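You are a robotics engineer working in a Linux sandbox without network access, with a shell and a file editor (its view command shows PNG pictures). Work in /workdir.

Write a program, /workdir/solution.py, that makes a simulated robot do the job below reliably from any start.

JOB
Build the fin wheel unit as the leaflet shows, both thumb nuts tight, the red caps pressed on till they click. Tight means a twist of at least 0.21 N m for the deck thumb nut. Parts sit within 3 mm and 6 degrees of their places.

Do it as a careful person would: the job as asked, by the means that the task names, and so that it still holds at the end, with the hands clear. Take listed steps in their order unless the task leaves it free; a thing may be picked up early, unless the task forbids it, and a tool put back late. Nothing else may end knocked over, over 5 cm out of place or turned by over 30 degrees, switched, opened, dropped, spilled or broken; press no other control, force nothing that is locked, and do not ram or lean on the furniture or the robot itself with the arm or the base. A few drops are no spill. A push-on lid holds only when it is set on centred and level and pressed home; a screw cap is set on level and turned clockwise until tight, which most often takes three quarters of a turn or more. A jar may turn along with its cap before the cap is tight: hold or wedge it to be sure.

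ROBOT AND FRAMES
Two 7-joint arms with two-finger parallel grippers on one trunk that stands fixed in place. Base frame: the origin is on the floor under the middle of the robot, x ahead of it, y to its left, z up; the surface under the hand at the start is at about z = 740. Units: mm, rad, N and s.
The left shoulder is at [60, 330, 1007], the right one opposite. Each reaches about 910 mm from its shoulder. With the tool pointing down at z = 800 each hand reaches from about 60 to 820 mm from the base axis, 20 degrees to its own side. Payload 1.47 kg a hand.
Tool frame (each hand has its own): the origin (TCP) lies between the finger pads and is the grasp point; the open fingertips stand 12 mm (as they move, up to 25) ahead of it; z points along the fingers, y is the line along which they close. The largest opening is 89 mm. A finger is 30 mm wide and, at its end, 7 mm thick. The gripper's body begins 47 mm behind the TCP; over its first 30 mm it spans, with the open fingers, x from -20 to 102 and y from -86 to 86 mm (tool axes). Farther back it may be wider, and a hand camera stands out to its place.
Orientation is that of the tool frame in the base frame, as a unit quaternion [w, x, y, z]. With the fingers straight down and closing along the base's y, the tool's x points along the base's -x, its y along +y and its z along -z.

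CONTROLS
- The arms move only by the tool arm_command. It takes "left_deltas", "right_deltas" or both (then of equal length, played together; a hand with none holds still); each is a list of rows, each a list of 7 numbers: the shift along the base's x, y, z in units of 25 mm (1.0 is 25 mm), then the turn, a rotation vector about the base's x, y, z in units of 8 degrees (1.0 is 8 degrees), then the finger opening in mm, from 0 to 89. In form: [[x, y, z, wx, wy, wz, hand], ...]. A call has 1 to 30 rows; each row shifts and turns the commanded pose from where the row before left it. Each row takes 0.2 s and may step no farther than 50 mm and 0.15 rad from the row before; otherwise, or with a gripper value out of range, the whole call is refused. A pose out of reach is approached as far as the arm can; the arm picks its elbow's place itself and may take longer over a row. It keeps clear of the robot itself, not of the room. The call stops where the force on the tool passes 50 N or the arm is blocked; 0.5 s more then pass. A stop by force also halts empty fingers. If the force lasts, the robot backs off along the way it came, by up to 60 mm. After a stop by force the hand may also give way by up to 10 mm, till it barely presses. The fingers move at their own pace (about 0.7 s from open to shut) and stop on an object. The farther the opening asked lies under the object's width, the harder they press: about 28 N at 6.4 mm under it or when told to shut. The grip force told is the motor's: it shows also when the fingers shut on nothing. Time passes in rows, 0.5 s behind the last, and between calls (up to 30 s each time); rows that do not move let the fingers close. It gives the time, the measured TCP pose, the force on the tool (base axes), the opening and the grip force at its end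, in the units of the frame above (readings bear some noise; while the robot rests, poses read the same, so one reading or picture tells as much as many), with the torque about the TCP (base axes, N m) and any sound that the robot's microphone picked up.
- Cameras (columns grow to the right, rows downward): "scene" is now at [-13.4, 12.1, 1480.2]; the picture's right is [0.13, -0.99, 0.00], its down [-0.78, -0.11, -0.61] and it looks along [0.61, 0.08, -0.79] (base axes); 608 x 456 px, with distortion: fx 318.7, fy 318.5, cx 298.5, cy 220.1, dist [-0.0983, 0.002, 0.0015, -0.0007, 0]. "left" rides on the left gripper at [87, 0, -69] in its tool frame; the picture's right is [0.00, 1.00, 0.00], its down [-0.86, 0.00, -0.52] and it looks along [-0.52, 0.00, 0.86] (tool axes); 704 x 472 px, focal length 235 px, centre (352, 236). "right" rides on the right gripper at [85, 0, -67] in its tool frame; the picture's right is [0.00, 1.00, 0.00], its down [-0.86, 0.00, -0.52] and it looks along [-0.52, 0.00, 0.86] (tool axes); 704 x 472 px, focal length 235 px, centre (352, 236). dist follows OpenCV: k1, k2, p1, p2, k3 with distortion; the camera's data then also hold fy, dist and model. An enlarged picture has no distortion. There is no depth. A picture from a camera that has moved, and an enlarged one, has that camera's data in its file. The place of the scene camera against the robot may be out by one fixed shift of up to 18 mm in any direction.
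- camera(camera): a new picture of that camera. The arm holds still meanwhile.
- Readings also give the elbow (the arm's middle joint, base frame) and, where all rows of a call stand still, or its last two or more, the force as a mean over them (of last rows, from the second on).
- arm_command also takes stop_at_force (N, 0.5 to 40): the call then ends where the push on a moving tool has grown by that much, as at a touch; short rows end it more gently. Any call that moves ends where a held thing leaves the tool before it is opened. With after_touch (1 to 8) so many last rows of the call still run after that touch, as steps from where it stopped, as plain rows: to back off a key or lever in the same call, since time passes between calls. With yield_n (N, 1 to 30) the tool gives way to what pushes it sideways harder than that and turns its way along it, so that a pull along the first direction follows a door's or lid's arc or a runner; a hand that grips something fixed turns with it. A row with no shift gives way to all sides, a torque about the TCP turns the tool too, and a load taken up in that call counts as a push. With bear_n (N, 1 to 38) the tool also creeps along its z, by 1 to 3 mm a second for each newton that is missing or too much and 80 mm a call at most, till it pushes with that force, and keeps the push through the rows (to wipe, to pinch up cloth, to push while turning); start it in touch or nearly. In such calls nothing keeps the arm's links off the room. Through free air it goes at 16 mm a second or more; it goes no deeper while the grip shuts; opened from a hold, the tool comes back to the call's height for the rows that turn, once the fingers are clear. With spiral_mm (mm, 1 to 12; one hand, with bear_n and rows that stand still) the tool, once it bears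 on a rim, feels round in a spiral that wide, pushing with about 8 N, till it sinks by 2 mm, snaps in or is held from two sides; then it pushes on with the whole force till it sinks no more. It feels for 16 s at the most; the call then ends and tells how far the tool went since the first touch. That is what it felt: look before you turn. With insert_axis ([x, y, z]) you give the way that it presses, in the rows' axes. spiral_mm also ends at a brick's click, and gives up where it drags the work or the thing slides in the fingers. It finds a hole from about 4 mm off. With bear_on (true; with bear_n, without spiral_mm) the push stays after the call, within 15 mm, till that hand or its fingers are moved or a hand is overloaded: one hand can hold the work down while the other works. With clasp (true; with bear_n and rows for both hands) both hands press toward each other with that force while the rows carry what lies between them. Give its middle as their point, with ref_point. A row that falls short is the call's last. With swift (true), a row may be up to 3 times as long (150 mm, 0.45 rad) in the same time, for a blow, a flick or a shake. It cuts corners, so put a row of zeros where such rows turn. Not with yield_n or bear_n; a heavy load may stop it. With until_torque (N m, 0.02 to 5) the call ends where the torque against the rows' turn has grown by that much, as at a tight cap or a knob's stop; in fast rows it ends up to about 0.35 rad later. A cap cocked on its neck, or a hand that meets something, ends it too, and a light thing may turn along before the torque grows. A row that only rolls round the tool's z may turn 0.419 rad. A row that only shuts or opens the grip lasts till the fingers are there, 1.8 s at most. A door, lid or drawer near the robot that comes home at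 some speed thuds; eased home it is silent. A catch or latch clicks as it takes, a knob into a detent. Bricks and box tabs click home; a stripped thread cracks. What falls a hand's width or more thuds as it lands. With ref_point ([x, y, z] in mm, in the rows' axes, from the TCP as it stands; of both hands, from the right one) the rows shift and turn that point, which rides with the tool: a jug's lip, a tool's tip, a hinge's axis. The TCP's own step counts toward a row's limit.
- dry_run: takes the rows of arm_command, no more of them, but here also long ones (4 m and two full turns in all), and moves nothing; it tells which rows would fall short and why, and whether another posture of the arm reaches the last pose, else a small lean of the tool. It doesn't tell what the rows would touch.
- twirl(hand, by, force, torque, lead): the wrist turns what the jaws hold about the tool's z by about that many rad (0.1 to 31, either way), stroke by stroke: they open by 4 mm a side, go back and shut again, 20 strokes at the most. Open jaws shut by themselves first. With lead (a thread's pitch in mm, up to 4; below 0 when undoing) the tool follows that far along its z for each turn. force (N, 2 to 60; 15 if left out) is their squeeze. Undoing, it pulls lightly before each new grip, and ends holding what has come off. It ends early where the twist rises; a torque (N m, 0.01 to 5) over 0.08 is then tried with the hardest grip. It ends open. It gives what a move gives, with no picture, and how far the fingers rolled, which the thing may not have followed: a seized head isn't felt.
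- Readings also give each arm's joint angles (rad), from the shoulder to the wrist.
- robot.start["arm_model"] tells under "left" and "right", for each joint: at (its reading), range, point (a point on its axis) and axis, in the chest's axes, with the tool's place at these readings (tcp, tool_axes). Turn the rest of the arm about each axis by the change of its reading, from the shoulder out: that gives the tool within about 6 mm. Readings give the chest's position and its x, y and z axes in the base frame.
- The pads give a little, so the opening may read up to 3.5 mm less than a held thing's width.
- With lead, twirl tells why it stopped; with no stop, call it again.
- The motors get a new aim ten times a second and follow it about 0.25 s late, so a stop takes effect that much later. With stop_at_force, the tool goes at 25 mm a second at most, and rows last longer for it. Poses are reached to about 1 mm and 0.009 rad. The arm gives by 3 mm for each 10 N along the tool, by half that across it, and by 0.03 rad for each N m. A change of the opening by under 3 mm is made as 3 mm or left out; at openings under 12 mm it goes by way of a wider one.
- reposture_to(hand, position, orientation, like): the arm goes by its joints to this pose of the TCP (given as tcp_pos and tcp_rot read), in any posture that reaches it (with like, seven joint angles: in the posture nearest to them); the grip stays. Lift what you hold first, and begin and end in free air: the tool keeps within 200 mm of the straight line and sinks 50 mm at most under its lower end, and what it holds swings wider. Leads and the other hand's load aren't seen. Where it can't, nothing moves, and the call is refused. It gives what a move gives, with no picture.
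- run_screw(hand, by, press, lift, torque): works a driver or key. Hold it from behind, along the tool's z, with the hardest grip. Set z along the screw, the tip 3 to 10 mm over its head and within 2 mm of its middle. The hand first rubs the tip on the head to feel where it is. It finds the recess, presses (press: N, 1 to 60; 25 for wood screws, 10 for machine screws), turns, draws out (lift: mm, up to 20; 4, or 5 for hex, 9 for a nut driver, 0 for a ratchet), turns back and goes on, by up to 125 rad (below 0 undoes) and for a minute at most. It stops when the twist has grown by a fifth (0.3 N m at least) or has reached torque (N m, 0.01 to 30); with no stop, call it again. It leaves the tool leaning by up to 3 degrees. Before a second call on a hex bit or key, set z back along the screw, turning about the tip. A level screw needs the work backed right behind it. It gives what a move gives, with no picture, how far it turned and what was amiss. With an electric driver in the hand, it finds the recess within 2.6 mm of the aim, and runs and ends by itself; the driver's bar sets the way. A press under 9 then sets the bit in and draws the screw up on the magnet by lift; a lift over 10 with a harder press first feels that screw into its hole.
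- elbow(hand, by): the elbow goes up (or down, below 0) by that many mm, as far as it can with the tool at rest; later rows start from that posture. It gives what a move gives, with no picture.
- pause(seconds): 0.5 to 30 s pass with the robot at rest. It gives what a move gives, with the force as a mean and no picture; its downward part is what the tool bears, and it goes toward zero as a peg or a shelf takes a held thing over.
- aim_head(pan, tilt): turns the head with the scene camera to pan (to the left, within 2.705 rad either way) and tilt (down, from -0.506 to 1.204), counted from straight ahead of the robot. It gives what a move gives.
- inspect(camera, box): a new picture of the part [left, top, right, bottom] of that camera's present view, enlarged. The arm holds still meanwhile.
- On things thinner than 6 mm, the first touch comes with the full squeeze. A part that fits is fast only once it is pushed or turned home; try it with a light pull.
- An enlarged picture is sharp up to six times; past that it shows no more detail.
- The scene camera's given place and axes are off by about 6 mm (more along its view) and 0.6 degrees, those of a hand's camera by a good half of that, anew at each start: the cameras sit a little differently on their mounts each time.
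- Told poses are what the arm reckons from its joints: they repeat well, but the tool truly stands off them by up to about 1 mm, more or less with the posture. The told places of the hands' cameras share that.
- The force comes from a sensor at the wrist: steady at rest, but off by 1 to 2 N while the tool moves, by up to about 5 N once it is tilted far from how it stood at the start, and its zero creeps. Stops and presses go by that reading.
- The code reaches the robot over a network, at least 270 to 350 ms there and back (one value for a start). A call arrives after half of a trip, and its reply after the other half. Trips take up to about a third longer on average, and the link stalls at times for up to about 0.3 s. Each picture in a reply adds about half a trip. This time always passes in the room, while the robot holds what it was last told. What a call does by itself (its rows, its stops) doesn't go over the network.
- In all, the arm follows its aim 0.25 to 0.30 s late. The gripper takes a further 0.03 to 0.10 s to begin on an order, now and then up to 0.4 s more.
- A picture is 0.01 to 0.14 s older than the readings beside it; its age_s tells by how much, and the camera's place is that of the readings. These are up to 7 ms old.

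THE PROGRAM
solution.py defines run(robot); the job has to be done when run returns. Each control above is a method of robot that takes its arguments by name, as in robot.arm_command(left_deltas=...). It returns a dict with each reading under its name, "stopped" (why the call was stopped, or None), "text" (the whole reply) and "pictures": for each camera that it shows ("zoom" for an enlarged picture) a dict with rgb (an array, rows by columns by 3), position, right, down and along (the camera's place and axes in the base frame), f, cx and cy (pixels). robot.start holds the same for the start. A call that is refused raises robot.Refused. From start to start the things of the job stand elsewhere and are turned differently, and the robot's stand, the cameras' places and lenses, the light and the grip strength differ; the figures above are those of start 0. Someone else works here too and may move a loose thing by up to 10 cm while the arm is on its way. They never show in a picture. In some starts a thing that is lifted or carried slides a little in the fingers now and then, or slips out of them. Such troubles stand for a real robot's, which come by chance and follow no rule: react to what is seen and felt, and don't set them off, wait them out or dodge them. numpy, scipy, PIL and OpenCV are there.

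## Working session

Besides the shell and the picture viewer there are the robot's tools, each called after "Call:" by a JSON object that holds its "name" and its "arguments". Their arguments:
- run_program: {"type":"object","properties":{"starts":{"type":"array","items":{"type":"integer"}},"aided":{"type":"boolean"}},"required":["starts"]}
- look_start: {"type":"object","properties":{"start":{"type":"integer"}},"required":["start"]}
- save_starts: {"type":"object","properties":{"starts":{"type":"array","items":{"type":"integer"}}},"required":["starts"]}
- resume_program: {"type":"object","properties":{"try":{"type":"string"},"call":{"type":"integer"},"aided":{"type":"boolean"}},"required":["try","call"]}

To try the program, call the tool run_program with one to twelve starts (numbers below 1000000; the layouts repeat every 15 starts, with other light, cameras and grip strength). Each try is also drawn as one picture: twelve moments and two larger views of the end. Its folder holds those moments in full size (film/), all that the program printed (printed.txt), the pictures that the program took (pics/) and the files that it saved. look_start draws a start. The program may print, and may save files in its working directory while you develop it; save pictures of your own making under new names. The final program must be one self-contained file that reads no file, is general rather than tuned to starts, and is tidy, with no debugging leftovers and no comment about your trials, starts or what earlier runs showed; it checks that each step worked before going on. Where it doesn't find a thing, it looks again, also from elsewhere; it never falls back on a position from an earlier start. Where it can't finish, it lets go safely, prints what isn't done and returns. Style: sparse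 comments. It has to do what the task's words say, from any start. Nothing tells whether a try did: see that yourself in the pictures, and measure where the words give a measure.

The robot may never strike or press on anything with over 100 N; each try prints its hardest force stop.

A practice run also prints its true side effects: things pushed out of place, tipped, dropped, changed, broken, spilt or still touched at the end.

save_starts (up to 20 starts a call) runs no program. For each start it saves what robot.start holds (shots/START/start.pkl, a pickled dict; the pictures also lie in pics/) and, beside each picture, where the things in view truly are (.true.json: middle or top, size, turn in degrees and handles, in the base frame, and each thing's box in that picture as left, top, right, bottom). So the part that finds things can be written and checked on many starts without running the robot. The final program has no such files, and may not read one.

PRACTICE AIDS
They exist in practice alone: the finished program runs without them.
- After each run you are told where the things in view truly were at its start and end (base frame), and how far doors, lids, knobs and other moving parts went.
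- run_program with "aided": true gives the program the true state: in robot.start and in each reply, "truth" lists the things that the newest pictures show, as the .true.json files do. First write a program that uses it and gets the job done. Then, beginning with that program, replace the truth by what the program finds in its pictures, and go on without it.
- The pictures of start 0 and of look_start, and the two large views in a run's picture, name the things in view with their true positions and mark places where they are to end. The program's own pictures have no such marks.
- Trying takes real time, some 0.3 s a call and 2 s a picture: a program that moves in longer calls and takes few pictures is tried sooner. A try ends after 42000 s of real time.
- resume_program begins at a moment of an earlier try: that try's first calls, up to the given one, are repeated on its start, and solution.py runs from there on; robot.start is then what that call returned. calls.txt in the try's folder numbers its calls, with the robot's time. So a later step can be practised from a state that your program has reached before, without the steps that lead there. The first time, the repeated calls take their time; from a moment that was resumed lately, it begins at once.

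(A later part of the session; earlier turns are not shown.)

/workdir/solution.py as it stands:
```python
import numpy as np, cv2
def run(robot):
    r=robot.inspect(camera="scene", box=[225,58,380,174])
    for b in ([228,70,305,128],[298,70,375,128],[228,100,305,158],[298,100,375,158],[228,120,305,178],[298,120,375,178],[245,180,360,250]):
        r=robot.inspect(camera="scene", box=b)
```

View /workdir/pics/leaf0.png

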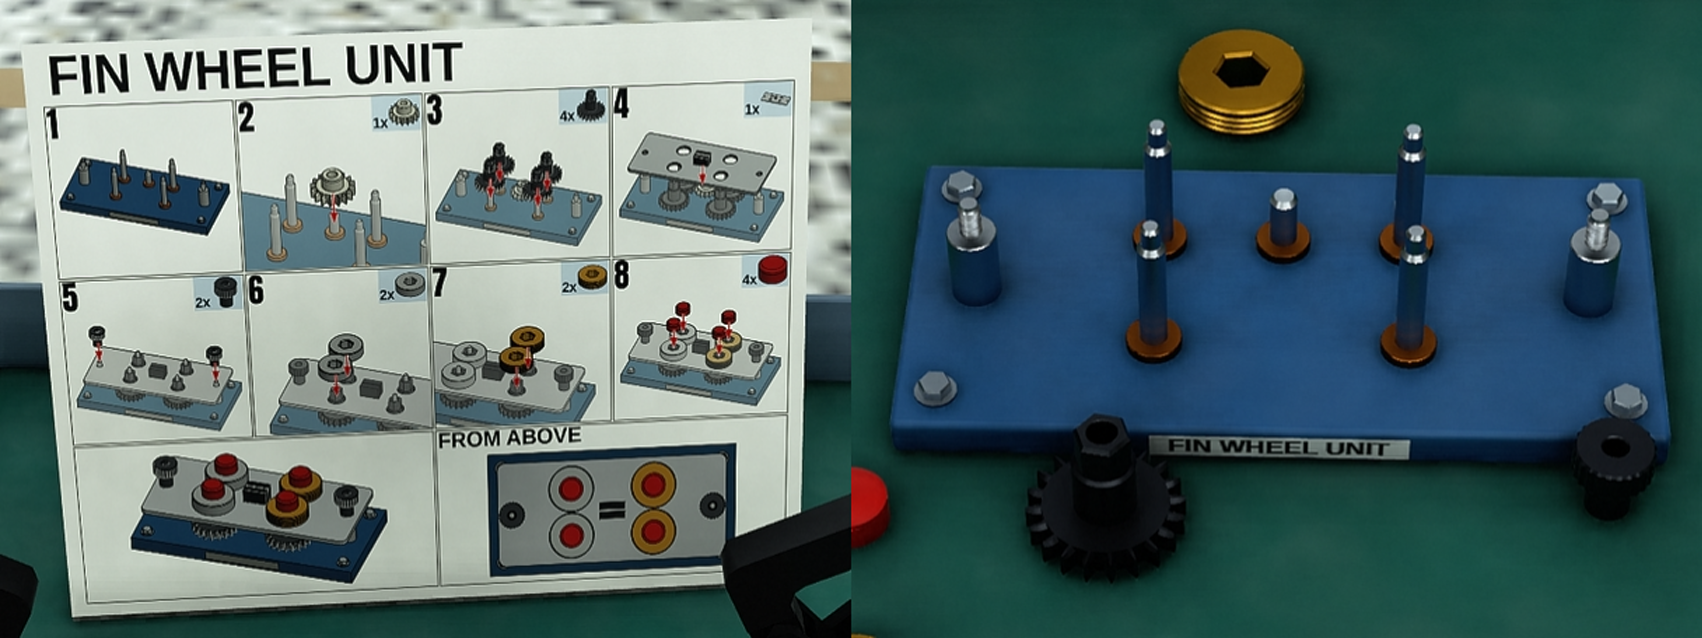

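View /workdir/pics/leaf.png

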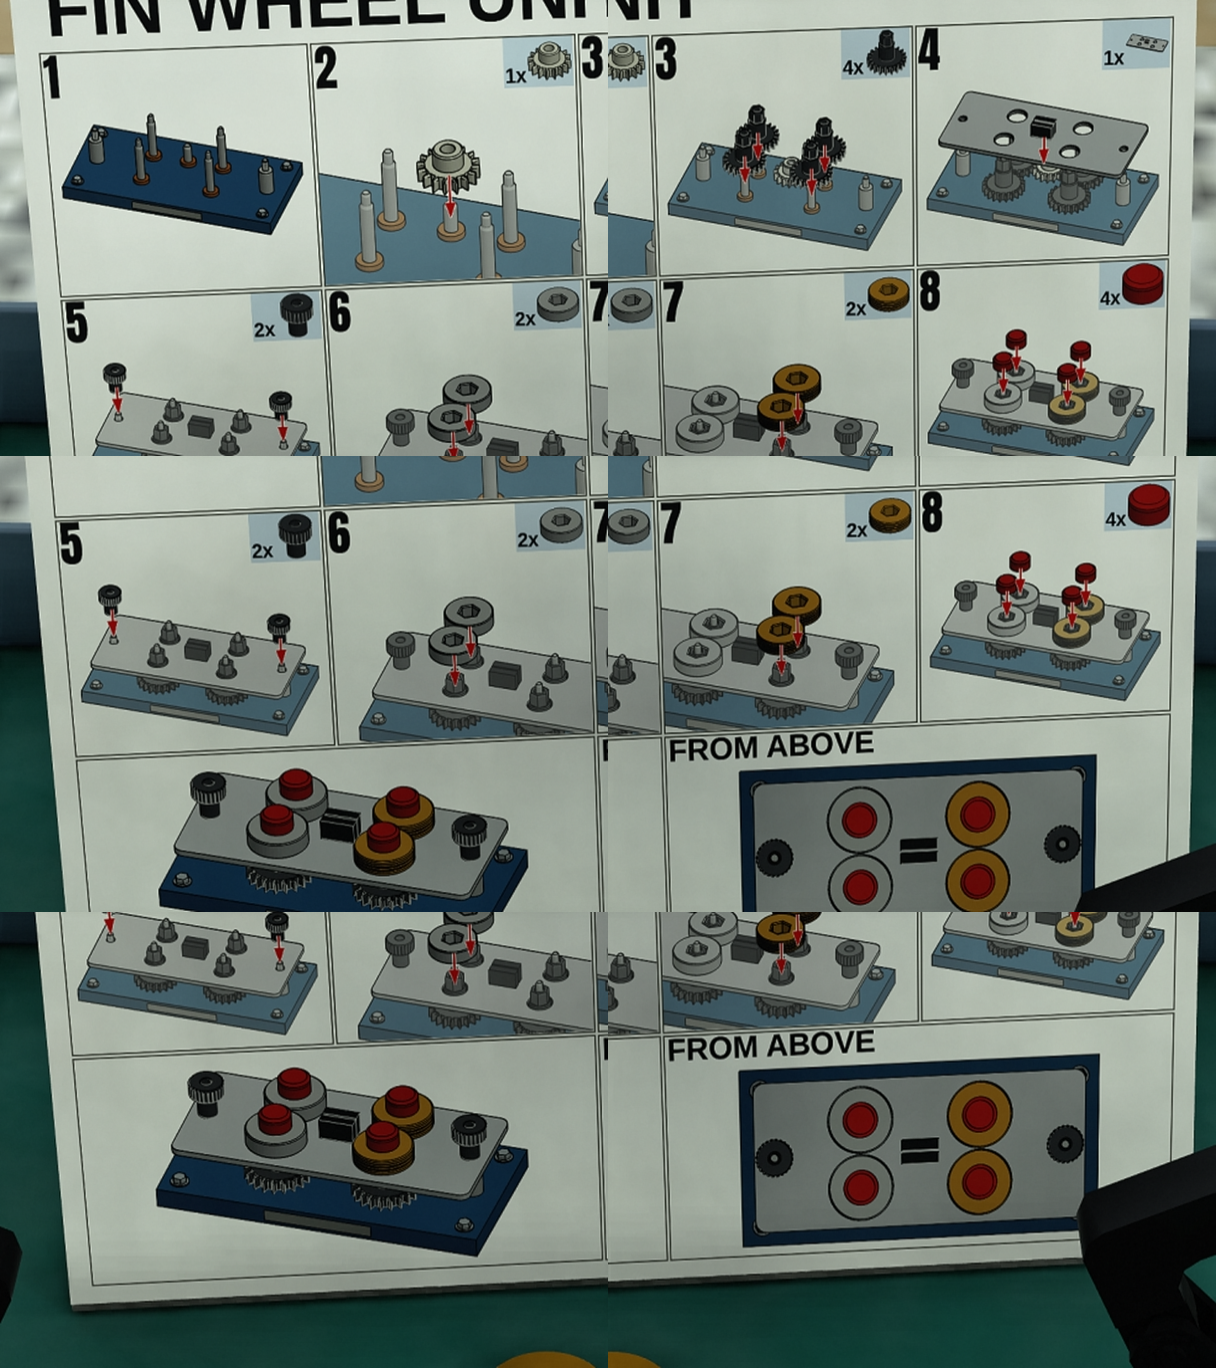

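```bash
cd /workdir; python3 -c "
import json,pickle,numpy as np
for i in range(15):
    T={}
    for c in ('scene','left','right'):
        for t in json.load(open(f'shots/{i}/pics/000_{c}.true.json'))['things']:
            T[(t['name'],tuple(t['centre']))]=t
    d=pickle.load(open(f'shots/{i}/start.pkl','rb'))
    print(i,len(T),d['left_tcp_pos'],d['left_tcp_rot'],d['right_tcp_pos'],d['right_tcp_rot'],d['chest position'],d['head pan, tilt'],d['pictures']['scene']['position'],d['pictures']['scene']['f'],d['pictures']['left']['f'],d['pictures']['right']['f'])
    by={}
    for t in T.values(): by.setdefault(t['name'],[]).append(t)
    print('   ', '; '.join(k[:9]+' '+' '.join('(%d,%d)'%tuple(t['centre'][:2]) + ('y%d'%t['yaw'] if 'plate' in k else '') for t in v) for k,v in sorted(by.items())))
    print('   ', {(t['name'][:7],tuple(t['size']),t['foot_top_z'][0],t['tilt']) for t in T.values()}) if i<2 else print('    z',{t['foot_top_z'][0] for t in T.values()},{t['tilt'] for t in T.values()}, len({tuple(t['size']) for t in T.values()}))
"

```

```text
0 16 [399.0, 234.7, 1067.0] [0.001, 0.0, 1.0, 0.0] [453.5, -93.6, 1035.9] [0.0, 0.0, 1.0, 0.0] [-0.1, 0.0, 1007.0] [0.134, 0.913] [ -13.4   12.1 1480.2] 318.7 235.2 235.2
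    deck plat (680,441)y-75; deck thum (454,-246) (547,-293); drive gea (586,-98) (625,-315) (556,-197) (723,-124); idler gea (585,69); pulling w (780,-29) (505,-53); sealing w (561,224) (525,395); wheel cap (494,193) (490,261) (698,254) (774,269)
    {('sealing', (49.0, 49.0, 14.0), 740.0, 0), ('deck th', (28.0, 28.0, 30.0), 740.0, 0), ('pulling', (49.0, 49.0, 14.0), 740.0, 0), ('deck pl', (250.0, 110.0, 22.0), 740.0, 0), ('drive g', (55.0, 55.0, 46.0), 740.0, 0), ('wheel c', (26.0, 26.0, 14.0), 740.0, 0), ('idler g', (45.0, 45.0, 22.0), 740.0, 0)}
1 16 [378.5, 97.9, 1061.2] [0.0, 0.002, 1.0, -0.001] [399.9, -232.8, 1108.4] [0.0, 0.001, 1.0, 0.001] [0.1, 0.2, 1007.0] [-0.162, 0.86] [ -10.   -15.1 1485. ] 364.2 235.2 235.2
    deck plat (665,139)y-1; deck thum (755,-167) (631,-410); drive gea (608,-272) (497,-512) (767,-36) (819,-349); idler gea (472,-269); pulling w (700,-296) (554,-179); sealing w (502,239) (481,21); wheel cap (520,361) (602,312) (716,373) (835,220)
    {('sealing', (49.0, 49.0, 14.0), 740.0, 0), ('deck th', (28.0, 28.0, 30.0), 740.0, 0), ('pulling', (49.0, 49.0, 14.0), 740.0, 0), ('deck pl', (250.0, 110.0, 22.0), 740.0, 0), ('drive g', (55.0, 55.0, 46.0), 740.0, 0), ('wheel c', (26.0, 26.0, 14.0), 740.0, 0), ('idler g', (45.0, 45.0, 22.0), 740.0, 0)}
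2 16 [440.4, 140.9, 1024.6] [0.0, 0.001, 1.0, -0.001] [436.8, -153.8, 1014.4] [0.0, 0.001, 1.0, -0.001] [-0.1, -0.2, 1006.9] [-0.028, 0.846] [  -7.9   -2.6 1486.2] 358.7 235.2 235.2
    deck plat (610,271)y-4; deck thum (536,-194) (593,-336); drive gea (837,-271) (485,-403) (726,163) (768,-103); idler gea (660,-173); pulling w (547,-121) (706,-261); sealing w (489,102) (560,-10); wheel cap (576,165) (510,436) (781,306) (757,450)
    z {740.0} {0} 6
3 16 [433.1, 163.6, 1054.8] [0.0, 0.0, 1.0, 0.0] [369.3, -130.2, 1071.9] [0.0, 0.0, 1.0, 0.0] [-0.3, 0.0, 1007.1] [0.098, 0.892] [ -11.5    9.  1482.1] 371.3 235.2 235.2
    deck plat (635,332)y-7; deck thum (597,7) (493,-210); drive gea (725,-360) (619,-130) (699,-129) (724,-259); idler gea (465,-333); pulling w (528,46) (535,-133); sealing w (507,150) (776,-20); wheel cap (561,541) (877,456) (462,292) (694,443)
    z {740.0} {0} 6
4 16 [461.7, 231.0, 1008.7] [0.0, 0.0, 1.0, 0.0] [353.4, -168.8, 1112.3] [0.0, 0.0, 1.0, 0.0] [0.1, 0.1, 1006.9] [0.019, 0.867] [  -9.3    1.8 1484.4] 319.0 235.2 235.2
    deck plat (690,340)y7; deck thum (569,-249) (586,-341); drive gea (505,-283) (570,-418) (704,-125) (687,-245); idler gea (477,-4); pulling w (813,105) (559,-12); sealing w (577,147) (488,241); wheel cap (693,211) (568,454) (735,524) (884,426)
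    z {740.0} {0} 6
5 16 [437.7, 150.1, 1050.2] [0.0, 0.0, 1.0, 0.0] [419.4, -195.5, 1058.9] [0.001, 0.001, 1.0, -0.001] [-0.0, -0.0, 1006.9] [-0.08, 0.702] [ 8.0000e-01 -8.4000e+00  1.5007e+03] 326.2 235.2 235.2
    deck plat (686,150)y-2; deck thum (467,-167) (809,-164); drive gea (650,-221) (634,-347) (494,-448) (581,-131); idler gea (754,-389); pulling w (473,6) (570,-233); sealing w (486,113) (585,371); wheel cap (576,284) (478,226) (544,-38) (862,246)
    z {740.0} {0} 6
6 16 [348.3, 178.9, 1111.1] [0.0, 0.0, 1.0, 0.0] [359.7, -154.4, 1113.3] [0.0, 0.0, 1.0, 0.0] [-0.0, -0.2, 1006.9] [0.03, 0.831] [  -6.8    2.7 1487.8] 372.6 235.2 235.2
    deck plat (662,268)y4; deck thum (594,-113) (468,-338); drive gea (582,59) (439,-254) (786,-295) (672,-238); idler gea (609,-435); pulling w (558,-296) (444,41); sealing w (498,137) (797,18); wheel cap (791,409) (581,146) (675,422) (843,309)
    z {740.0} {0} 6
7 16 [363.4, 146.5, 1085.6] [0.0, 0.0, 1.0, -0.001] [428.8, -175.4, 1071.7] [0.0, 0.002, 1.0, 0.0] [0.1, 0.0, 1007.1] [-0.005, 0.88] [-1.0200e+01 -5.0000e-01  1.4831e+03] 320.5 235.2 235.2
    deck plat (655,180)y-10; deck thum (758,-222) (899,-382); drive gea (552,-167) (739,-292) (777,-477) (761,-377); idler gea (626,-360); pulling w (455,114) (480,-422); sealing w (473,195) (445,18); wheel cap (575,-12) (779,38) (573,326) (658,362)
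    z {740.0} {0} 6
8 16 [404.6, 225.9, 1056.7] [0.0, 0.0, 1.0, 0.0] [389.4, -42.4, 1087.4] [0.0, 0.0, 1.0, 0.0] [0.1, -0.0, 1007.1] [0.14, 0.873] [ -10.5   12.9 1483.9] 372.8 235.2 235.2
    deck plat (666,309)y-10; deck thum (493,-217) (722,-180); drive gea (570,-238) (629,-90) (760,-71) (768,21); idler gea (498,-139); pulling w (771,129) (540,72); sealing w (475,379) (534,178); wheel cap (467,182) (767,424) (557,481) (685,443)
    z {740.0} {0} 6
9 16 [428.4, 175.6, 1018.9] [0.0, 0.0, 1.0, 0.0] [427.6, -176.2, 1035.2] [-0.001, 0.001, 1.0, -0.001] [-0.0, 0.0, 1007.1] [0.044, 0.867] [  -9.4    4.  1484.3] 364.2 235.2 235.2
    deck plat (666,300)y-1; deck thum (667,-112) (539,-254); drive gea (494,64) (667,-348) (569,-340) (764,-276); idler gea (770,-79); pulling w (556,-178) (524,-63); sealing w (558,168) (783,113); wheel cap (734,397) (463,155) (495,322) (714,476)
    z {740.0} {0} 6
10 16 [376.6, 107.9, 1100.1] [0.0, 0.0, 1.0, 0.0] [404.1, -226.1, 1060.4] [0.0, 0.001, 1.0, 0.0] [-0.1, -0.1, 1007.0] [-0.122, 0.853] [  -9.   -11.3 1485.7] 349.6 235.2 235.2
    deck plat (591,129)y3; deck thum (549,-387) (577,-533); drive gea (687,-278) (632,-388) (811,-210) (725,-404); idler gea (479,-141); pulling w (549,-97) (521,-10); sealing w (810,-50) (525,-233); wheel cap (593,281) (488,256) (495,338) (774,172)
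    z {740.0} {0} 6
11 16 [419.2, 197.7, 1022.4] [0.002, 0.0, 1.0, 0.001] [443.1, -132.9, 1054.3] [0.0, 0.0, 1.0, 0.0] [0.0, -0.0, 1006.8] [0.084, 0.857] [  -8.8    7.9 1485.3] 323.5 235.2 235.2
    deck plat (594,244)y12; deck thum (517,-290) (454,-215); drive gea (547,-119) (429,-75) (673,-276) (631,-368); idler gea (761,-372); pulling w (542,-211) (774,-132); sealing w (482,433) (537,-2); wheel cap (787,132) (550,390) (881,406) (781,297)
    z {740.0} {0} 6
12 16 [376.2, 109.0, 1063.4] [-0.001, 0.0, 1.0, 0.0] [379.4, -265.3, 1111.0] [0.001, 0.001, 1.0, 0.0] [0.1, -0.0, 1007.2] [-0.155, 0.801] [  -6.   -15.  1490.5] 367.6 235.2 235.2
    deck plat (644,145)y0; deck thum (458,-522) (487,-391); drive gea (799,-324) (537,-473) (653,-263) (497,-227); idler gea (747,-416); pulling w (794,-1) (685,-341); sealing w (575,-148) (484,-100); wheel cap (652,55) (559,29) (557,265) (776,320)
    z {740.0} {0} 6
13 16 [439.7, 143.4, 1054.9] [0.0, 0.001, 1.0, 0.0] [427.5, -175.6, 1032.1] [-0.001, 0.0, 1.0, 0.0] [-0.0, 0.1, 1007.1] [-0.082, 0.855] [  -8.8   -7.6 1485.5] 370.4 235.2 235.2
    deck plat (663,245)y7; deck thum (558,-102) (852,-272); drive gea (491,-313) (704,-274) (509,-183) (737,-170); idler gea (728,-439); pulling w (642,-170) (462,-102); sealing w (474,157) (538,-27); wheel cap (547,49) (609,354) (839,47) (480,368)
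    z {740.0} {0} 6
14 16 [365.6, 139.3, 1102.1] [0.0, 0.0, 1.0, 0.001] [391.7, -246.2, 1066.8] [0.0, 0.001, 1.0, 0.0] [-0.1, 0.3, 1007.1] [-0.089, 0.864] [  -9.4   -8.2 1484.7] 341.7 235.2 235.2
    deck plat (683,150)y3; deck thum (773,-91) (773,-384); drive gea (494,-39) (503,-277) (606,-325) (555,-412); idler gea (754,-252); pulling w (468,-150) (569,-143); sealing w (498,53) (585,7); wheel cap (553,308) (739,251) (651,345) (466,193)
    z {740.0} {0} 6
```

Call:
{"name": "look_start", "arguments": {"start": 4}}

```text
time: 0.0
left_tcp_pos: [461.7, 231.0, 1008.7]
left_tcp_rot: [0.0, 0.0, 1.0, 0.0]
left_ft_force: [0.0, 0.0, 0.0]
left_ft_torque: [0.0, 0.0, 0.0]
left_gripper_width: 88.7
left_gripper_force: 0.1
left_joint angles: [1.36, -0.41, -0.969, 2.131, -0.351, 1.269, -2.601]
left_elbow: [84.2, 426.9, 1288.0]
right_tcp_pos: [353.4, -168.8, 1112.3]
right_tcp_rot: [0.0, 0.0, 1.0, 0.0]
right_ft_force: [0.0, 0.0, 0.0]
right_ft_torque: [0.0, 0.0, 0.0]
right_gripper_width: 88.7
right_gripper_force: 0.1
right_joint angles: [1.117, -0.536, -0.436, 2.063, -0.216, 1.573, -2.405]
right_elbow: [32.0, -436.9, 1282.9]
chest position: [0.1, 0.1, 1006.9]
chest axes: [[1.0, 0.0, 0.0], [0.0, 1.0, 0.0], [0.0, 0.0, 1.0]]
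head pan, tilt: [0.019, 0.867]
pictures: runs/004_start4/pics/000_scene.png, runs/004_start4/pics/000_right.png, runs/004_start4/pics/000_left.png
```

View /workdir/runs/004_start4/pics/000_scene.png

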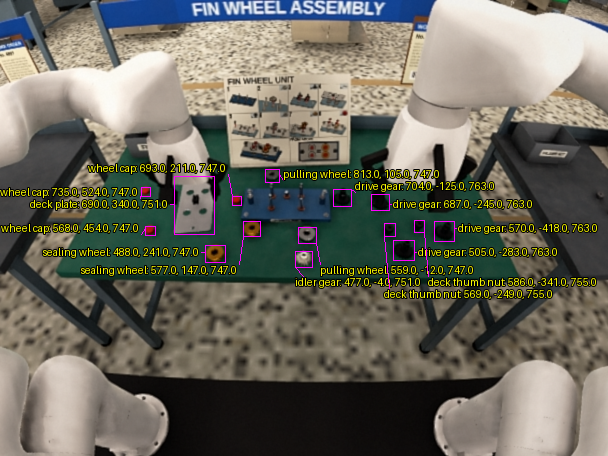

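```bash
cd /workdir; python3 -c "
import cv2,numpy as np
ims=[cv2.imread(f'shots/{i}/pics/000_scene.png') for i in range(15)]
out=[]
for im in ims:
    out.append(cv2.resize(im[40:230,200:400],None,fx=1.9,fy=1.9,interpolation=cv2.INTER_CUBIC))
cv2.imwrite('pics/scenes_b.png',np.vstack([np.hstack(out[i:i+5]) for i in range(0,15,5)]))
"
```

```text
(no output)
```

View /workdir/pics/scenes_b.png

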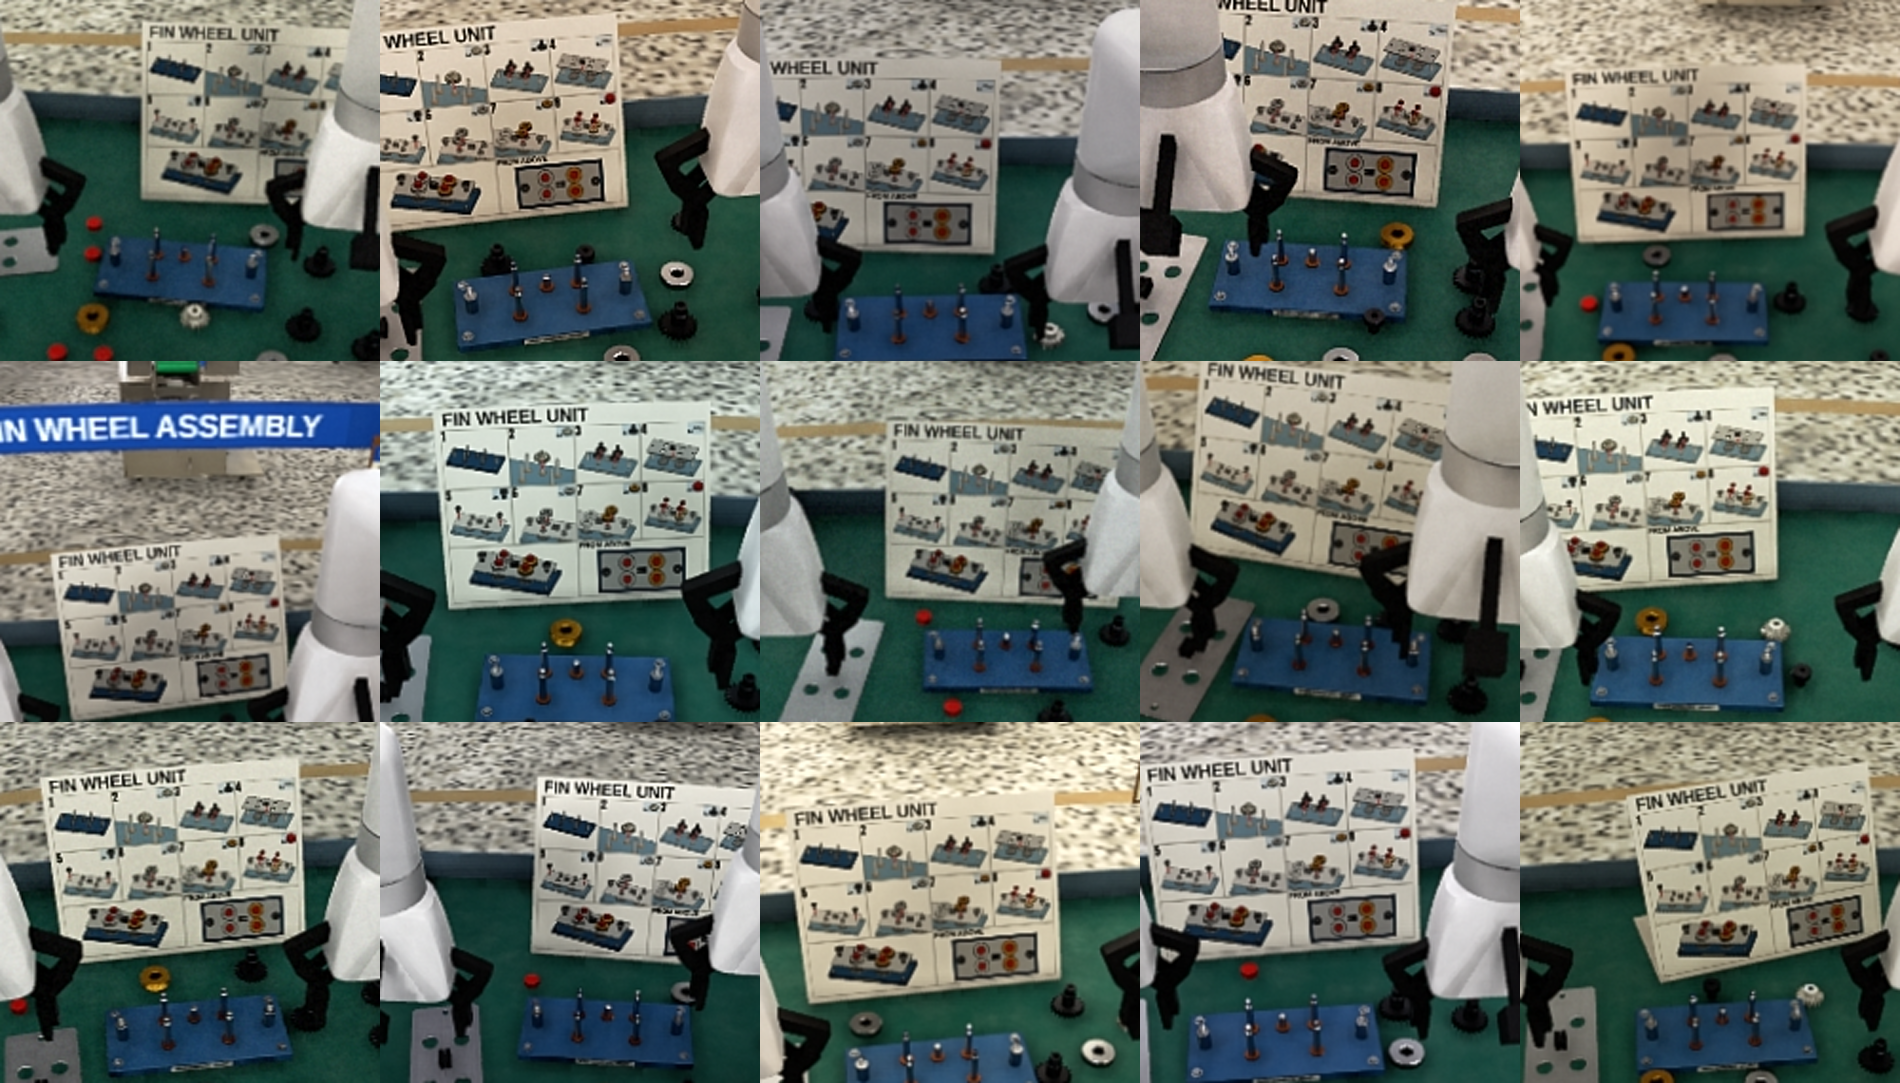

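```bash
cd /workdir; mkdir -p dev; cat > dev/basepos.py <<'E'
import pickle,cv2,numpy as np,json
def proj(p,X):
    d=np.asarray(X,float)-p['position']
    x=d@p['right']/(d@p['along']); y=d@p['down']/(d@p['along'])
    if 'dist' in p:
        k1,k2,p1,p2,k3=p['dist']; r2=x*x+y*y; s=1+k1*r2+k2*r2*r2+k3*r2**3
        x,y=x*s+2*p1*x*y+p2*(r2+2*x*x), y*s+p1*(r2+2*y*y)+2*p2*x*y
    return p['f']*x+p['cx'],p.get('fy',p['f'])*y+p['cy']
outs=[]
for i in range(15):
    d=pickle.load(open(f'shots/{i}/start.pkl','rb')); p=d['pictures']['scene']
    xs=np.arange(1150,350,-3.); ys=np.arange(750,-750,-3.)
    G=np.stack(list(np.meshgrid(xs,ys,indexing='ij'))+[np.full((len(xs),len(ys)),750.)],-1)
    u,v=proj(p,G); im=cv2.remap(p['rgb'],u.astype('f4'),v.astype('f4'),cv2.INTER_LINEAR)
    f=im.astype(float); m=((f[...,2]>1.15*f[...,1])&(f[...,2]>1.6*f[...,0])&(f[...,2]>35)).astype('u1'); m[:100]=0
    m=cv2.morphologyEx(m,cv2.MORPH_CLOSE,np.ones((5,5)))
    n,l,s,c=cv2.connectedComponentsWithStats(m); k=1+np.argmax(s[1:,4])
    r=cv2.minAreaRect(G[l==k][:,:2].astype('f4'))
    print(i,np.round(r[0]),np.round(r[1]),round(r[2]))
    outs.append(im[...,::-1])
cv2.imwrite('pics/ortho.png',np.vstack([np.hstack(outs[i:i+3]) for i in range(0,15,3)]))
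m=d['arm_model']['right']; P=np.array(m['point']); print(np.linalg.norm(np.diff(P,axis=0),axis=1))
E
python3 dev/basepos.py
```

```text
0 [697. 118.] [279. 150.] 90
1 [ 697. -105.] [148. 278.] 1
2 [680.   3.] [153. 276.] 0
3 [694. 103.] [150. 273.] 0
4 [684.  54.] [277. 143.] 89
5 [689. -33.] [135. 270.] 0
6 [702.  11.] [281. 163.] 89
7 [ 695. -102.] [147. 276.] 0
8 [688. 103.] [144. 273.] 0
9 [671.  61.] [141. 273.] 0
10 [ 692. -111.] [276. 147.] 90
11 [714.   4.] [165. 285.] 0
12 [ 689. -112.] [277. 145.] 89
13 [681.  -2.] [157. 277.] 1
14 [678. -93.] [270. 141.] 90
[  0.         292.98122807  52.50914206 351.16345197   0.
 123.25700791]
```

View /workdir/pics/ortho.png

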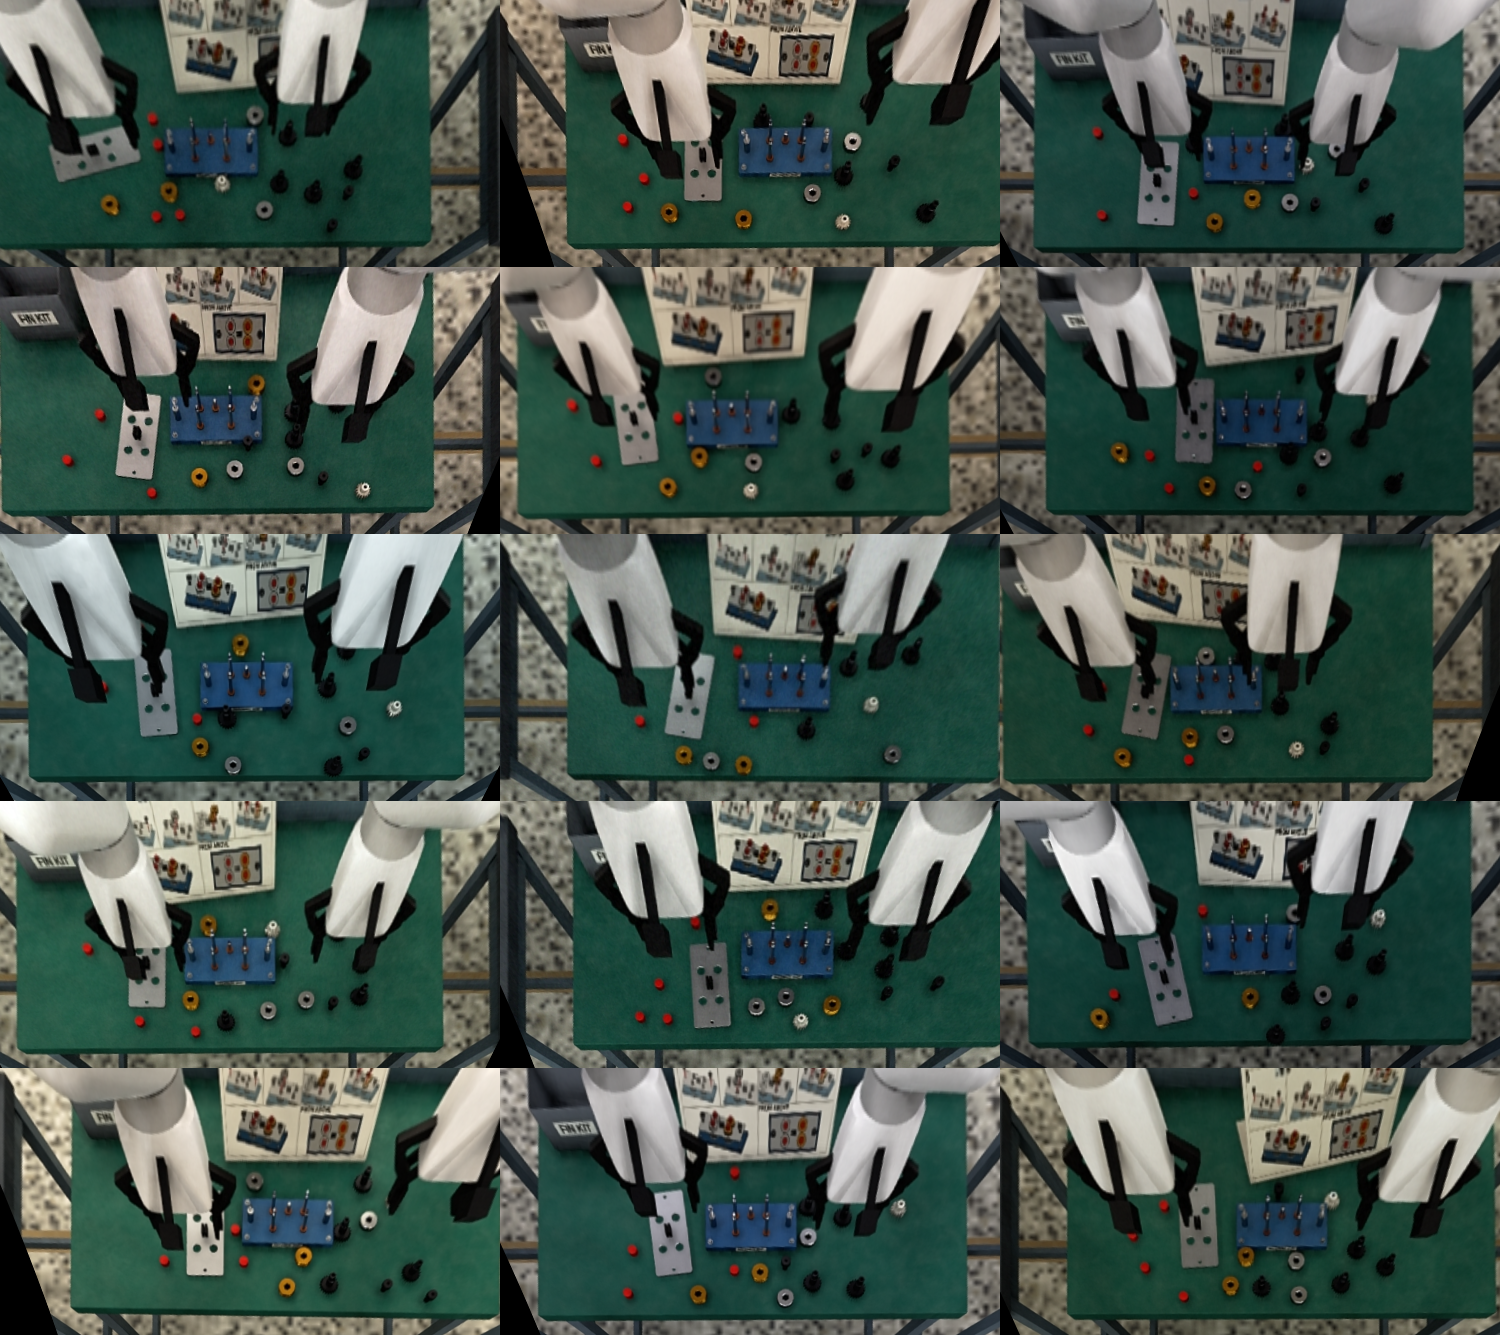

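```bash
cd /workdir; cat > dev/lib0.py <<'E'
import numpy as np, cv2, pickle
from scipy.spatial.transform import Rotation as Rot
def quatR(q): return Rot.from_quat([q[1],q[2],q[3],q[0]]).as_matrix()
def Rquat(R):
    q=Rot.from_matrix(R).as_quat(); return [float(q[3]),float(q[0]),float(q[1]),float(q[2])]
def toolR(yaw,tilt=0.):
    # yaw: heading of tool x (camera side); tilt: fingers lean toward that heading
    return (Rot.from_euler('z',yaw,degrees=True)*Rot.from_euler('y',-tilt,degrees=True)*Rot.from_euler('x',180,degrees=True)).as_matrix()
class Arm:
    def __init__(s,robot,hand):
        s.robot=robot; s.hand=hand; s.read(robot.start); s.grip=89.
    def read(s,r):
        s.last=r; s.p=np.array(r[s.hand+'_tcp_pos'],float); s.R=quatR(r[s.hand+'_tcp_rot']); s.w=r[s.hand+'_gripper_width']; s.f=np.array(r[s.hand+'_ft_force']); s.q=r[s.hand+'_joint angles']
    def rows(s,p,R,step=40.,n=None):
        d=np.array(p,float)-s.p; w=Rot.from_matrix(R@s.R.T).as_rotvec()
        n=n or max(1,int(np.ceil(max(np.linalg.norm(d)/step,np.linalg.norm(w)/0.14))))
        return [[*(d/n/25),*(np.degrees(w)/n/8),s.grip]]*n
    def cmd(s,rows,**k):
        r=s.robot.arm_command(**{s.hand+'_deltas':[[float(x) for x in r] for r in rows]},**k); s.read(r); return r
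    def go(s,p,R=None,step=40.,**k):
        R=s.R if R is None else R
        r=s.cmd(s.rows(p,R,step),**k)
        print(s.hand,'go',np.round(p,1),'err',np.round(s.p-p,1),'ang',round(np.degrees(Rot.from_matrix(R@s.R.T).magnitude()),2),r['stopped'],s.q,'f',s.f,'t',r['time'])
        return r
    def hand_to(s,w):
        s.grip=w; return s.cmd([[0]*6+[w]])
E
cat dev/lib0.py > solution.py; cat >> solution.py <<'E'
def run(robot):
    L=Arm(robot,'left'); R=Arm(robot,'right')
    r=R.go([500,-330,1000],toolR(100))
    print(r['text']); print(r.keys(), r['pictures'].keys())
    R.go([560,-330,950],toolR(20))
    L.go([500,330,1000],toolR(100))
    L.go([560,330,950],toolR(-20))
    for x in (740,760,770,780,790):
      for z in (780,):
        r=robot.dry_run(right_deltas=[[float(v) for v in R.rows([x,-330,z],toolR(0),n=1)[0]]])
        print(x,z,r['text'],r.keys())
    r=robot.dry_run(right_deltas=[[float(v) for v in R.rows([899,-382,770],toolR(0,30),n=1)[0]]]); print(r['text'])
    r=robot.dry_run(right_deltas=[[float(v) for v in R.rows([899,-382,770],toolR(0,35),n=1)[0]]]); print(r['text'])
    R.go([660,-30,900],toolR(25,10))
    robot.inspect(camera='right',box=[176,118,528,354])
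    robot.camera(camera='scene')
    R.go([660,-30,860],toolR(25,20))
    robot.inspect(camera='right',box=[176,118,528,354])
    R.go([582,59,860],toolR(25,10))
    R.go([582,59,820],toolR(25,10))
    robot.inspect(camera='right',box=[264,200,440,318])
    R.go([582,59,860],toolR(25,10))
    R.go([609,-435,820],toolR(0,10))
    R.go([609,-435,790],toolR(0,10))
    robot.inspect(camera='right',box=[264,200,440,318])
    R.go([558,-296,820],toolR(0,10))
    R.go([558,-296,790],toolR(0,10))
    robot.inspect(camera='right',box=[264,200,440,318])
    R.go([468,-338,810],toolR(0,10))
    robot.inspect(camera='right',box=[264,200,440,318])
    L.go([662,268,850],toolR(0,10))
    robot.inspect(camera='left',box=[176,118,528,354])
    L.go([675,422,790],toolR(0,10))
    robot.inspect(camera='left',box=[264,200,440,318])
    L.go([560,420,800],toolR(0,0))
    for w in (89,70,55,49,40,28,20,10,0):
        L.hand_to(w); r=L.go([560,420,740],toolR(0,0),step=3,stop_at_force=3)
        print('TIP',w,L.w,L.p,L.f); L.go([560,420,775],toolR(0,0))
E
```

```text
(no output)
```

Call:
{"name": "run_program", "arguments": {"starts": [6], "aided": true}}

```text
start 6: the program crashed; ended at 43 s after 35 calls; force stops 0; side effects: none; picture: runs/005_start6/film.png
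truly, at the start (base frame, mm): drive gear middle [582.0, 59.0, 763.0], turned -11.0 degrees; pulling wheel middle [558.0, -296.0, 747.0], turned -155.0 degrees; drive gear middle [439.0, -254.0, 763.0], turned -92.0 degrees; sealing wheel middle [498.0, 137.0, 747.0], turned -31.0 degrees; drive gear middle [786.0, -295.0, 763.0], turned -82.0 degrees; pulling wheel middle [444.0, 41.0, 747.0], turned 150.0 degrees; drive gear middle [672.0, -238.0, 763.0], turned -100.0 degrees; sealing wheel middle [797.0, 18.0, 747.0], turned -111.0 degrees; idler gear middle [609.0, -435.0, 751.0], turned -32.0 degrees; deck plate middle [662.0, 268.0, 751.0], turned 4.0 degrees; wheel cap middle [791.0, 409.0, 747.0], turned -9.0 degrees; wheel cap middle [581.0, 146.0, 747.0], turned -4.0 degrees; wheel cap middle [675.0, 422.0, 747.0], turned 129.0 degrees; wheel cap middle [843.0, 309.0, 747.0], turned 84.0 degrees; deck thumb nut middle [594.0, -113.0, 755.0], turned -68.0 degrees; deck thumb nut middle [468.0, -338.0, 755.0], turned -26.0 degrees
truly, at the end (base frame, mm): drive gear middle [582.0, 59.0, 763.0], turned -11.0 degrees; pulling wheel middle [558.0, -296.0, 747.0], turned -155.0 degrees; drive gear middle [439.0, -254.0, 763.0], turned -92.0 degrees; sealing wheel middle [498.0, 137.0, 747.0], turned -31.0 degrees; drive gear middle [786.0, -295.0, 763.0], turned -82.0 degrees; pulling wheel middle [444.0, 41.0, 747.0], turned 150.0 degrees; drive gear middle [672.0, -238.0, 763.0], turned -100.0 degrees; sealing wheel middle [797.0, 18.0, 747.0], turned -111.0 degrees; idler gear middle [609.0, -435.0, 751.0], turned -32.0 degrees; deck plate middle [662.0, 268.0, 751.0], turned 4.0 degrees; wheel cap middle [791.0, 409.0, 747.0], turned -9.0 degrees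; wheel cap middle [581.0, 146.0, 747.0], turned -4.0 degrees; wheel cap middle [675.0, 422.0, 747.0], turned 129.0 degrees; wheel cap middle [843.0, 309.0, 747.0], turned 84.0 degrees; deck thumb nut middle [594.0, -113.0, 755.0], turned -68.0 degrees; deck thumb nut middle [468.0, -338.0, 755.0], turned -26.0 degrees
[0.833, 0.62, -0.428, 1.679, 0.412, 0.567, -0.23] f [0.2 0.1 0.1] t 19.8
right go [582  59 860] err [-0.3 -0.6 -0.4] ang 0.35 None [1.007, 0.642, -0.449, 1.574, 0.302, 0.819, 0.033] f [ 0.5 -0.2  0.2] t 22.0
right go [582  59 820] err [-0.4  0.8 -0.3] ang 0.32 None [1.005, 0.712, -0.442, 1.583, 0.354, 0.757, 0.01] f [-0.1  0.1 -0.1] t 23.2
right go [582  59 860] err [-0.1  0.3 -0.2] ang 0.41 None [1.011, 0.648, -0.456, 1.567, 0.319, 0.827, 0.019] f [-0.1  0.3 -0.3] t 24.9
right go [ 609 -435  820] err [ 0.2  0.8 -0.3] ang 0.29 None [0.386, 0.473, -0.611, 2.014, 0.522, 0.62, -0.559] f [-0.2  0.1  0.2] t 29.3
right go [ 609 -435  790] err [ 0.8 -0.9  0.7] ang 0.29 None [0.374, 0.541, -0.588, 2.012, 0.595, 0.567, -0.611] f [0.2 0.2 0.1] t 31.2
right go [ 558 -296  820] err [-0.7  0.4 -0.5] ang 0.36 None [0.782, 0.295, -0.696, 2.279, 0.361, 0.478, -0.183] f [ 0.1  0.3 -0.1] t 33.3
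right go [ 558 -296  790] err [ 1.2 -0.4  0.4] ang 0.12 None [0.737, 0.384, -0.639, 2.267, 0.489, 0.431, -0.279] f [ 0.1  0.3 -0.1] t 34.4
right go [ 468 -338  810] err [-1.   0.2 -0.2] ang 0.42 None [0.887, 0.005, -0.906, 2.627, 0.042, 0.333, -0.056] f [0.4 0.3 0.4] t 36.5
left go [662 268 850] err [-193.2   31.4  172.1] ang 116.38 None [2.553, -1.897, -0.464, 1.948, -1.52, 2.705, -3.061] f [ 0.2 -0.5  0. ] t 38.1
left go [675 422 790] err [-206.2 -122.6  232.1] ang 116.38 None [2.553, -1.897, -0.464, 1.948, -1.52, 2.705, -3.061] f [ 0.4 -0.5  0. ] t 39.7
left go [560 420 800] err [ -91.2 -120.6  222.1] ang 116.09 None [2.553, -1.897, -0.464, 1.948, -1.52, 2.705, -3.061] f [ 0.3 -0.5  0. ] t 41.2
Traceback (most recent call last):
  File "solution.py", line 63, in run
    L.hand_to(w); r=L.go([560,420,740],toolR(0,0),step=3,stop_at_force=3)
                    ~~~~^^^^^^^^^^^^^^^^^^^^^^^^^^^^^^^^^^^^^^^^^^^^^^^^^
  File "solution.py", line 22, in go
    r=s.cmd(s.rows(p,R,step),**k)
  File "solution.py", line 19, in cmd
    r=s.robot.arm_command(**{s.hand+'_deltas':[[float(x) for x in r] for r in rows]},**k); s.read(r); return r
Refused: the rows must be a list of 1 to 30 entries
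```

```bash
cd /workdir; cut -c1-700 runs/005_start6/printed.txt | head -70; ls runs/005_start6/pics
```

```text
right go [ 500 -330 1000] err [ 0.3 -1.4  0.3] ang 0.43 None [0.696, -0.148, -0.661, 2.07, -0.096, 1.194, -1.665] f [0.  0.1 0. ] t 2.8
time: 2.8
left_tcp_pos: [348.3, 178.9, 1111.1]
left_tcp_rot: [0.0, 0.0, 1.0, 0.0]
left_ft_force: [0.1, 0.0, -0.1]
left_ft_torque: [-0.01, 0.01, -0.01]
left_gripper_width: 88.8
left_gripper_force: 0.2
left_joint angles: [0.911, -0.534, -0.304, 2.094, -0.152, 1.56, -2.492]
left_elbow: [6.9, 422.9, 1285.0]
right_tcp_pos: [500.3, -331.4, 1000.3]
right_tcp_rot: [-0.002, 0.645, 0.764, -0.001]
right_ft_force: [0.0, 0.1, 0.0]
right_ft_torque: [-0.03, 0.0, 0.0]
right_gripper_width: 88.8
right_gripper_force: 0.1
right_joint angles: [0.696, -0.148, -0.661, 2.07, -0.096, 1.194, -1.665]
right_elbow: [78.9, -356.1, 1303.0]
right joints allow a turn about the tool's z of: [4.712, -1.396]
chest position: [-0.0, -0.2, 1006.9]
chest axes: [[1.0, 0.0, 0.0], [0.0, 1.0, 0.0], [0.0, 0.0, 1.0]]
head pan, tilt: [0.03, 0.831]
dict_keys(['stopped', 'text', 'time', 'left_tcp_pos', 'left_tcp_rot', 'left_ft_force', 'left_ft_torque', 'left_gripper_width', 'left_gripper_force', 'left_joint angles', 'left_elbow', 'right_tcp_pos', 'right_tcp_rot', 'right_ft_force', 'right_ft_torque', 'right_gripper_width', 'right_gripper_force', 'right_joint angles', 'right_elbow', "right joints allow a turn about the tool's z of", 'chest position', 'chest axes', 'head pan, tilt', 'truth', 'pictures']) dict_keys([])
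right go [ 560 -330  950] err [-0.2  0.3  0.9] ang 0.44 None [0.62, 0.145, -0.648, 1.948, 0.093, 1.084, -0.419] f [0.2 0.1 0.1] t 5.7
left go [ 500  330 1000] err [-31.3 -30.6  22.1] ang 16.09 None [2.557, -1.897, -0.461, 1.948, -1.522, 2.709, -3.061] f [ 0.  -0.5  0.3] t 9.2
left go [560 330 950] err [-91.2 -30.6  72.1] ang 136.09 None [2.557, -1.899, -0.461, 1.948, -1.522, 2.709, -3.061] f [ 0.  -0.5  0.2] t 11.1
740 780 every row is in reach dict_keys(['stopped', 'text', 'every row is in reach', 'truth', 'pictures'])
760 780 every row is in reach dict_keys(['stopped', 'text', 'every row is in reach', 'truth', 'pictures'])
770 780 every row is in reach dict_keys(['stopped', 'text', 'every row is in reach', 'truth', 'pictures'])
780 780 every row is in reach dict_keys(['stopped', 'text', 'every row is in reach', 'truth', 'pictures'])
790 780 right hand would fall short: row 1 (row 1: the arm is stretched; short by 5.0 mm and 0.0 rad; no clear posture reaches the last pose from here; it does with the tool turned by [0.0, -0.262, 0.0] rad about the base axes) dict_keys(['stopped', 'text', 'right hand would fall short', 'truth', 'pictures'])
right hand would fall short: row 1 (row 1: the arm is stretched; short by 8.0 mm and 0.017 rad; no clear posture reaches the last pose from here)
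every row is in reach
right go [660 -30 900] err [ 0.3 -1.2 -0.1] ang 0.12 None [0.803, 0.667, -0.468, 1.415, 0.344, 0.96, -0.164] f [0.  0.1 0. ] t 16.8
right go [660 -30 860] err [ 0.1  1.1 -0.3] ang 0.18 None [0.833, 0.62, -0.428, 1.679, 0.412, 0.567, -0.23] f [0.2 0.1 0.1] t 19.8
right go [582  59 860] err [-0.3 -0.6 -0.4] ang 0.35 None [1.007, 0.642, -0.449, 1.574, 0.302, 0.819, 0.033] f [ 0.5 -0.2  0.2] t 22.0
right go [582  59 820] err [-0.4  0.8 -0.3] ang 0.32 None [1.005, 0.712, -0.442, 1.583, 0.354, 0.757, 0.01] f [-0.1  0.1 -0.1] t 23.2
right go [582  59 860] err [-0.1  0.3 -0.2] ang 0.41 None [1.011, 0.648, -0.456, 1.567, 0.319, 0.827, 0.019] f [-0.1  0.3 -0.3] t 24.9
right go [ 609 -435  820] err [ 0.2  0.8 -0.3] ang 0.29 None [0.386, 0.473, -0.611, 2.014, 0.522, 0.62, -0.559] f [-0.2  0.1  0.2] t 29.3
right go [ 609 -435  790] err [ 0.8 -0.9  0.7] ang 0.29 None [0.374, 0.541, -0.588, 2.012, 0.595, 0.567, -0.611] f [0.2 0.2 0.1] t 31.2
right go [ 558 -296  820] err [-0.7  0.4 -0.5] ang 0.36 None [0.782, 0.295, -0.696, 2.279, 0.361, 0.478, -0.183] f [ 0.1  0.3 -0.1] t 33.3
right go [ 558 -296  790] err [ 1.2 -0.4  0.4] ang 0.12 None [0.737, 0.384, -0.639, 2.267, 0.489, 0.431, -0.279] f [ 0.1  0.3 -0.1] t 34.4
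right go [ 468 -338  810] err [-1.   0.2 -0.2] ang 0.42 None [0.887, 0.005, -0.906, 2.627, 0.042, 0.333, -0.056] f [0.4 0.3 0.4] t 36.5
left go [662 268 850] err [-193.2   31.4  172.1] ang 116.38 None [2.553, -1.897, -0.464, 1.948, -1.52, 2.705, -3.061] f [ 0.2 -0.5  0. ] t 38.1
left go [675 422 790] err [-206.2 -122.6  232.1] ang 116.38 None [2.553, -1.897, -0.464, 1.948, -1.52, 2.705, -3.061] f [ 0.4 -0.5  0. ] t 39.7
left go [560 420 800] err [ -91.2 -120.6  222.1] ang 116.09 None [2.553, -1.897, -0.464, 1.948, -1.52, 2.705, -3.061] f [ 0.3 -0.5  0. ] t 41.2
Traceback (most recent call last):
  File "solution.py", line 63, in run
    L.hand_to(w); r=L.go([560,420,740],toolR(0,0),step=3,stop_at_force=3)
                    ~~~~^^^^^^^^^^^^^^^^^^^^^^^^^^^^^^^^^^^^^^^^^^^^^^^^^
  File "solution.py", line 22, in go
    r=s.cmd(s.rows(p,R,step),**k)
  File "solution.py", line 19, in cmd
    r=s.robot.arm_command(**{s.hand+'_deltas':[[float(x) for x in r] for r in rows]},**k); s.read(r); return r
Refused: the rows must be a list of 1 to 30 entries
000_left.json
000_left.png
000_right.json
000_right.png
000_scene.json
000_scene.png
016_zoom.json
016_zoom.png
017_scene.json
017_scene.png
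019_zoom.json
019_zoom.png
023_zoom.json
023_zoom.png
028_zoom.json
028_zoom.png
032_zoom.json
032_zoom.png
034_zoom.json
034_zoom.png
036_zoom.json
036_zoom.png
039_zoom.json
039_zoom.png
```

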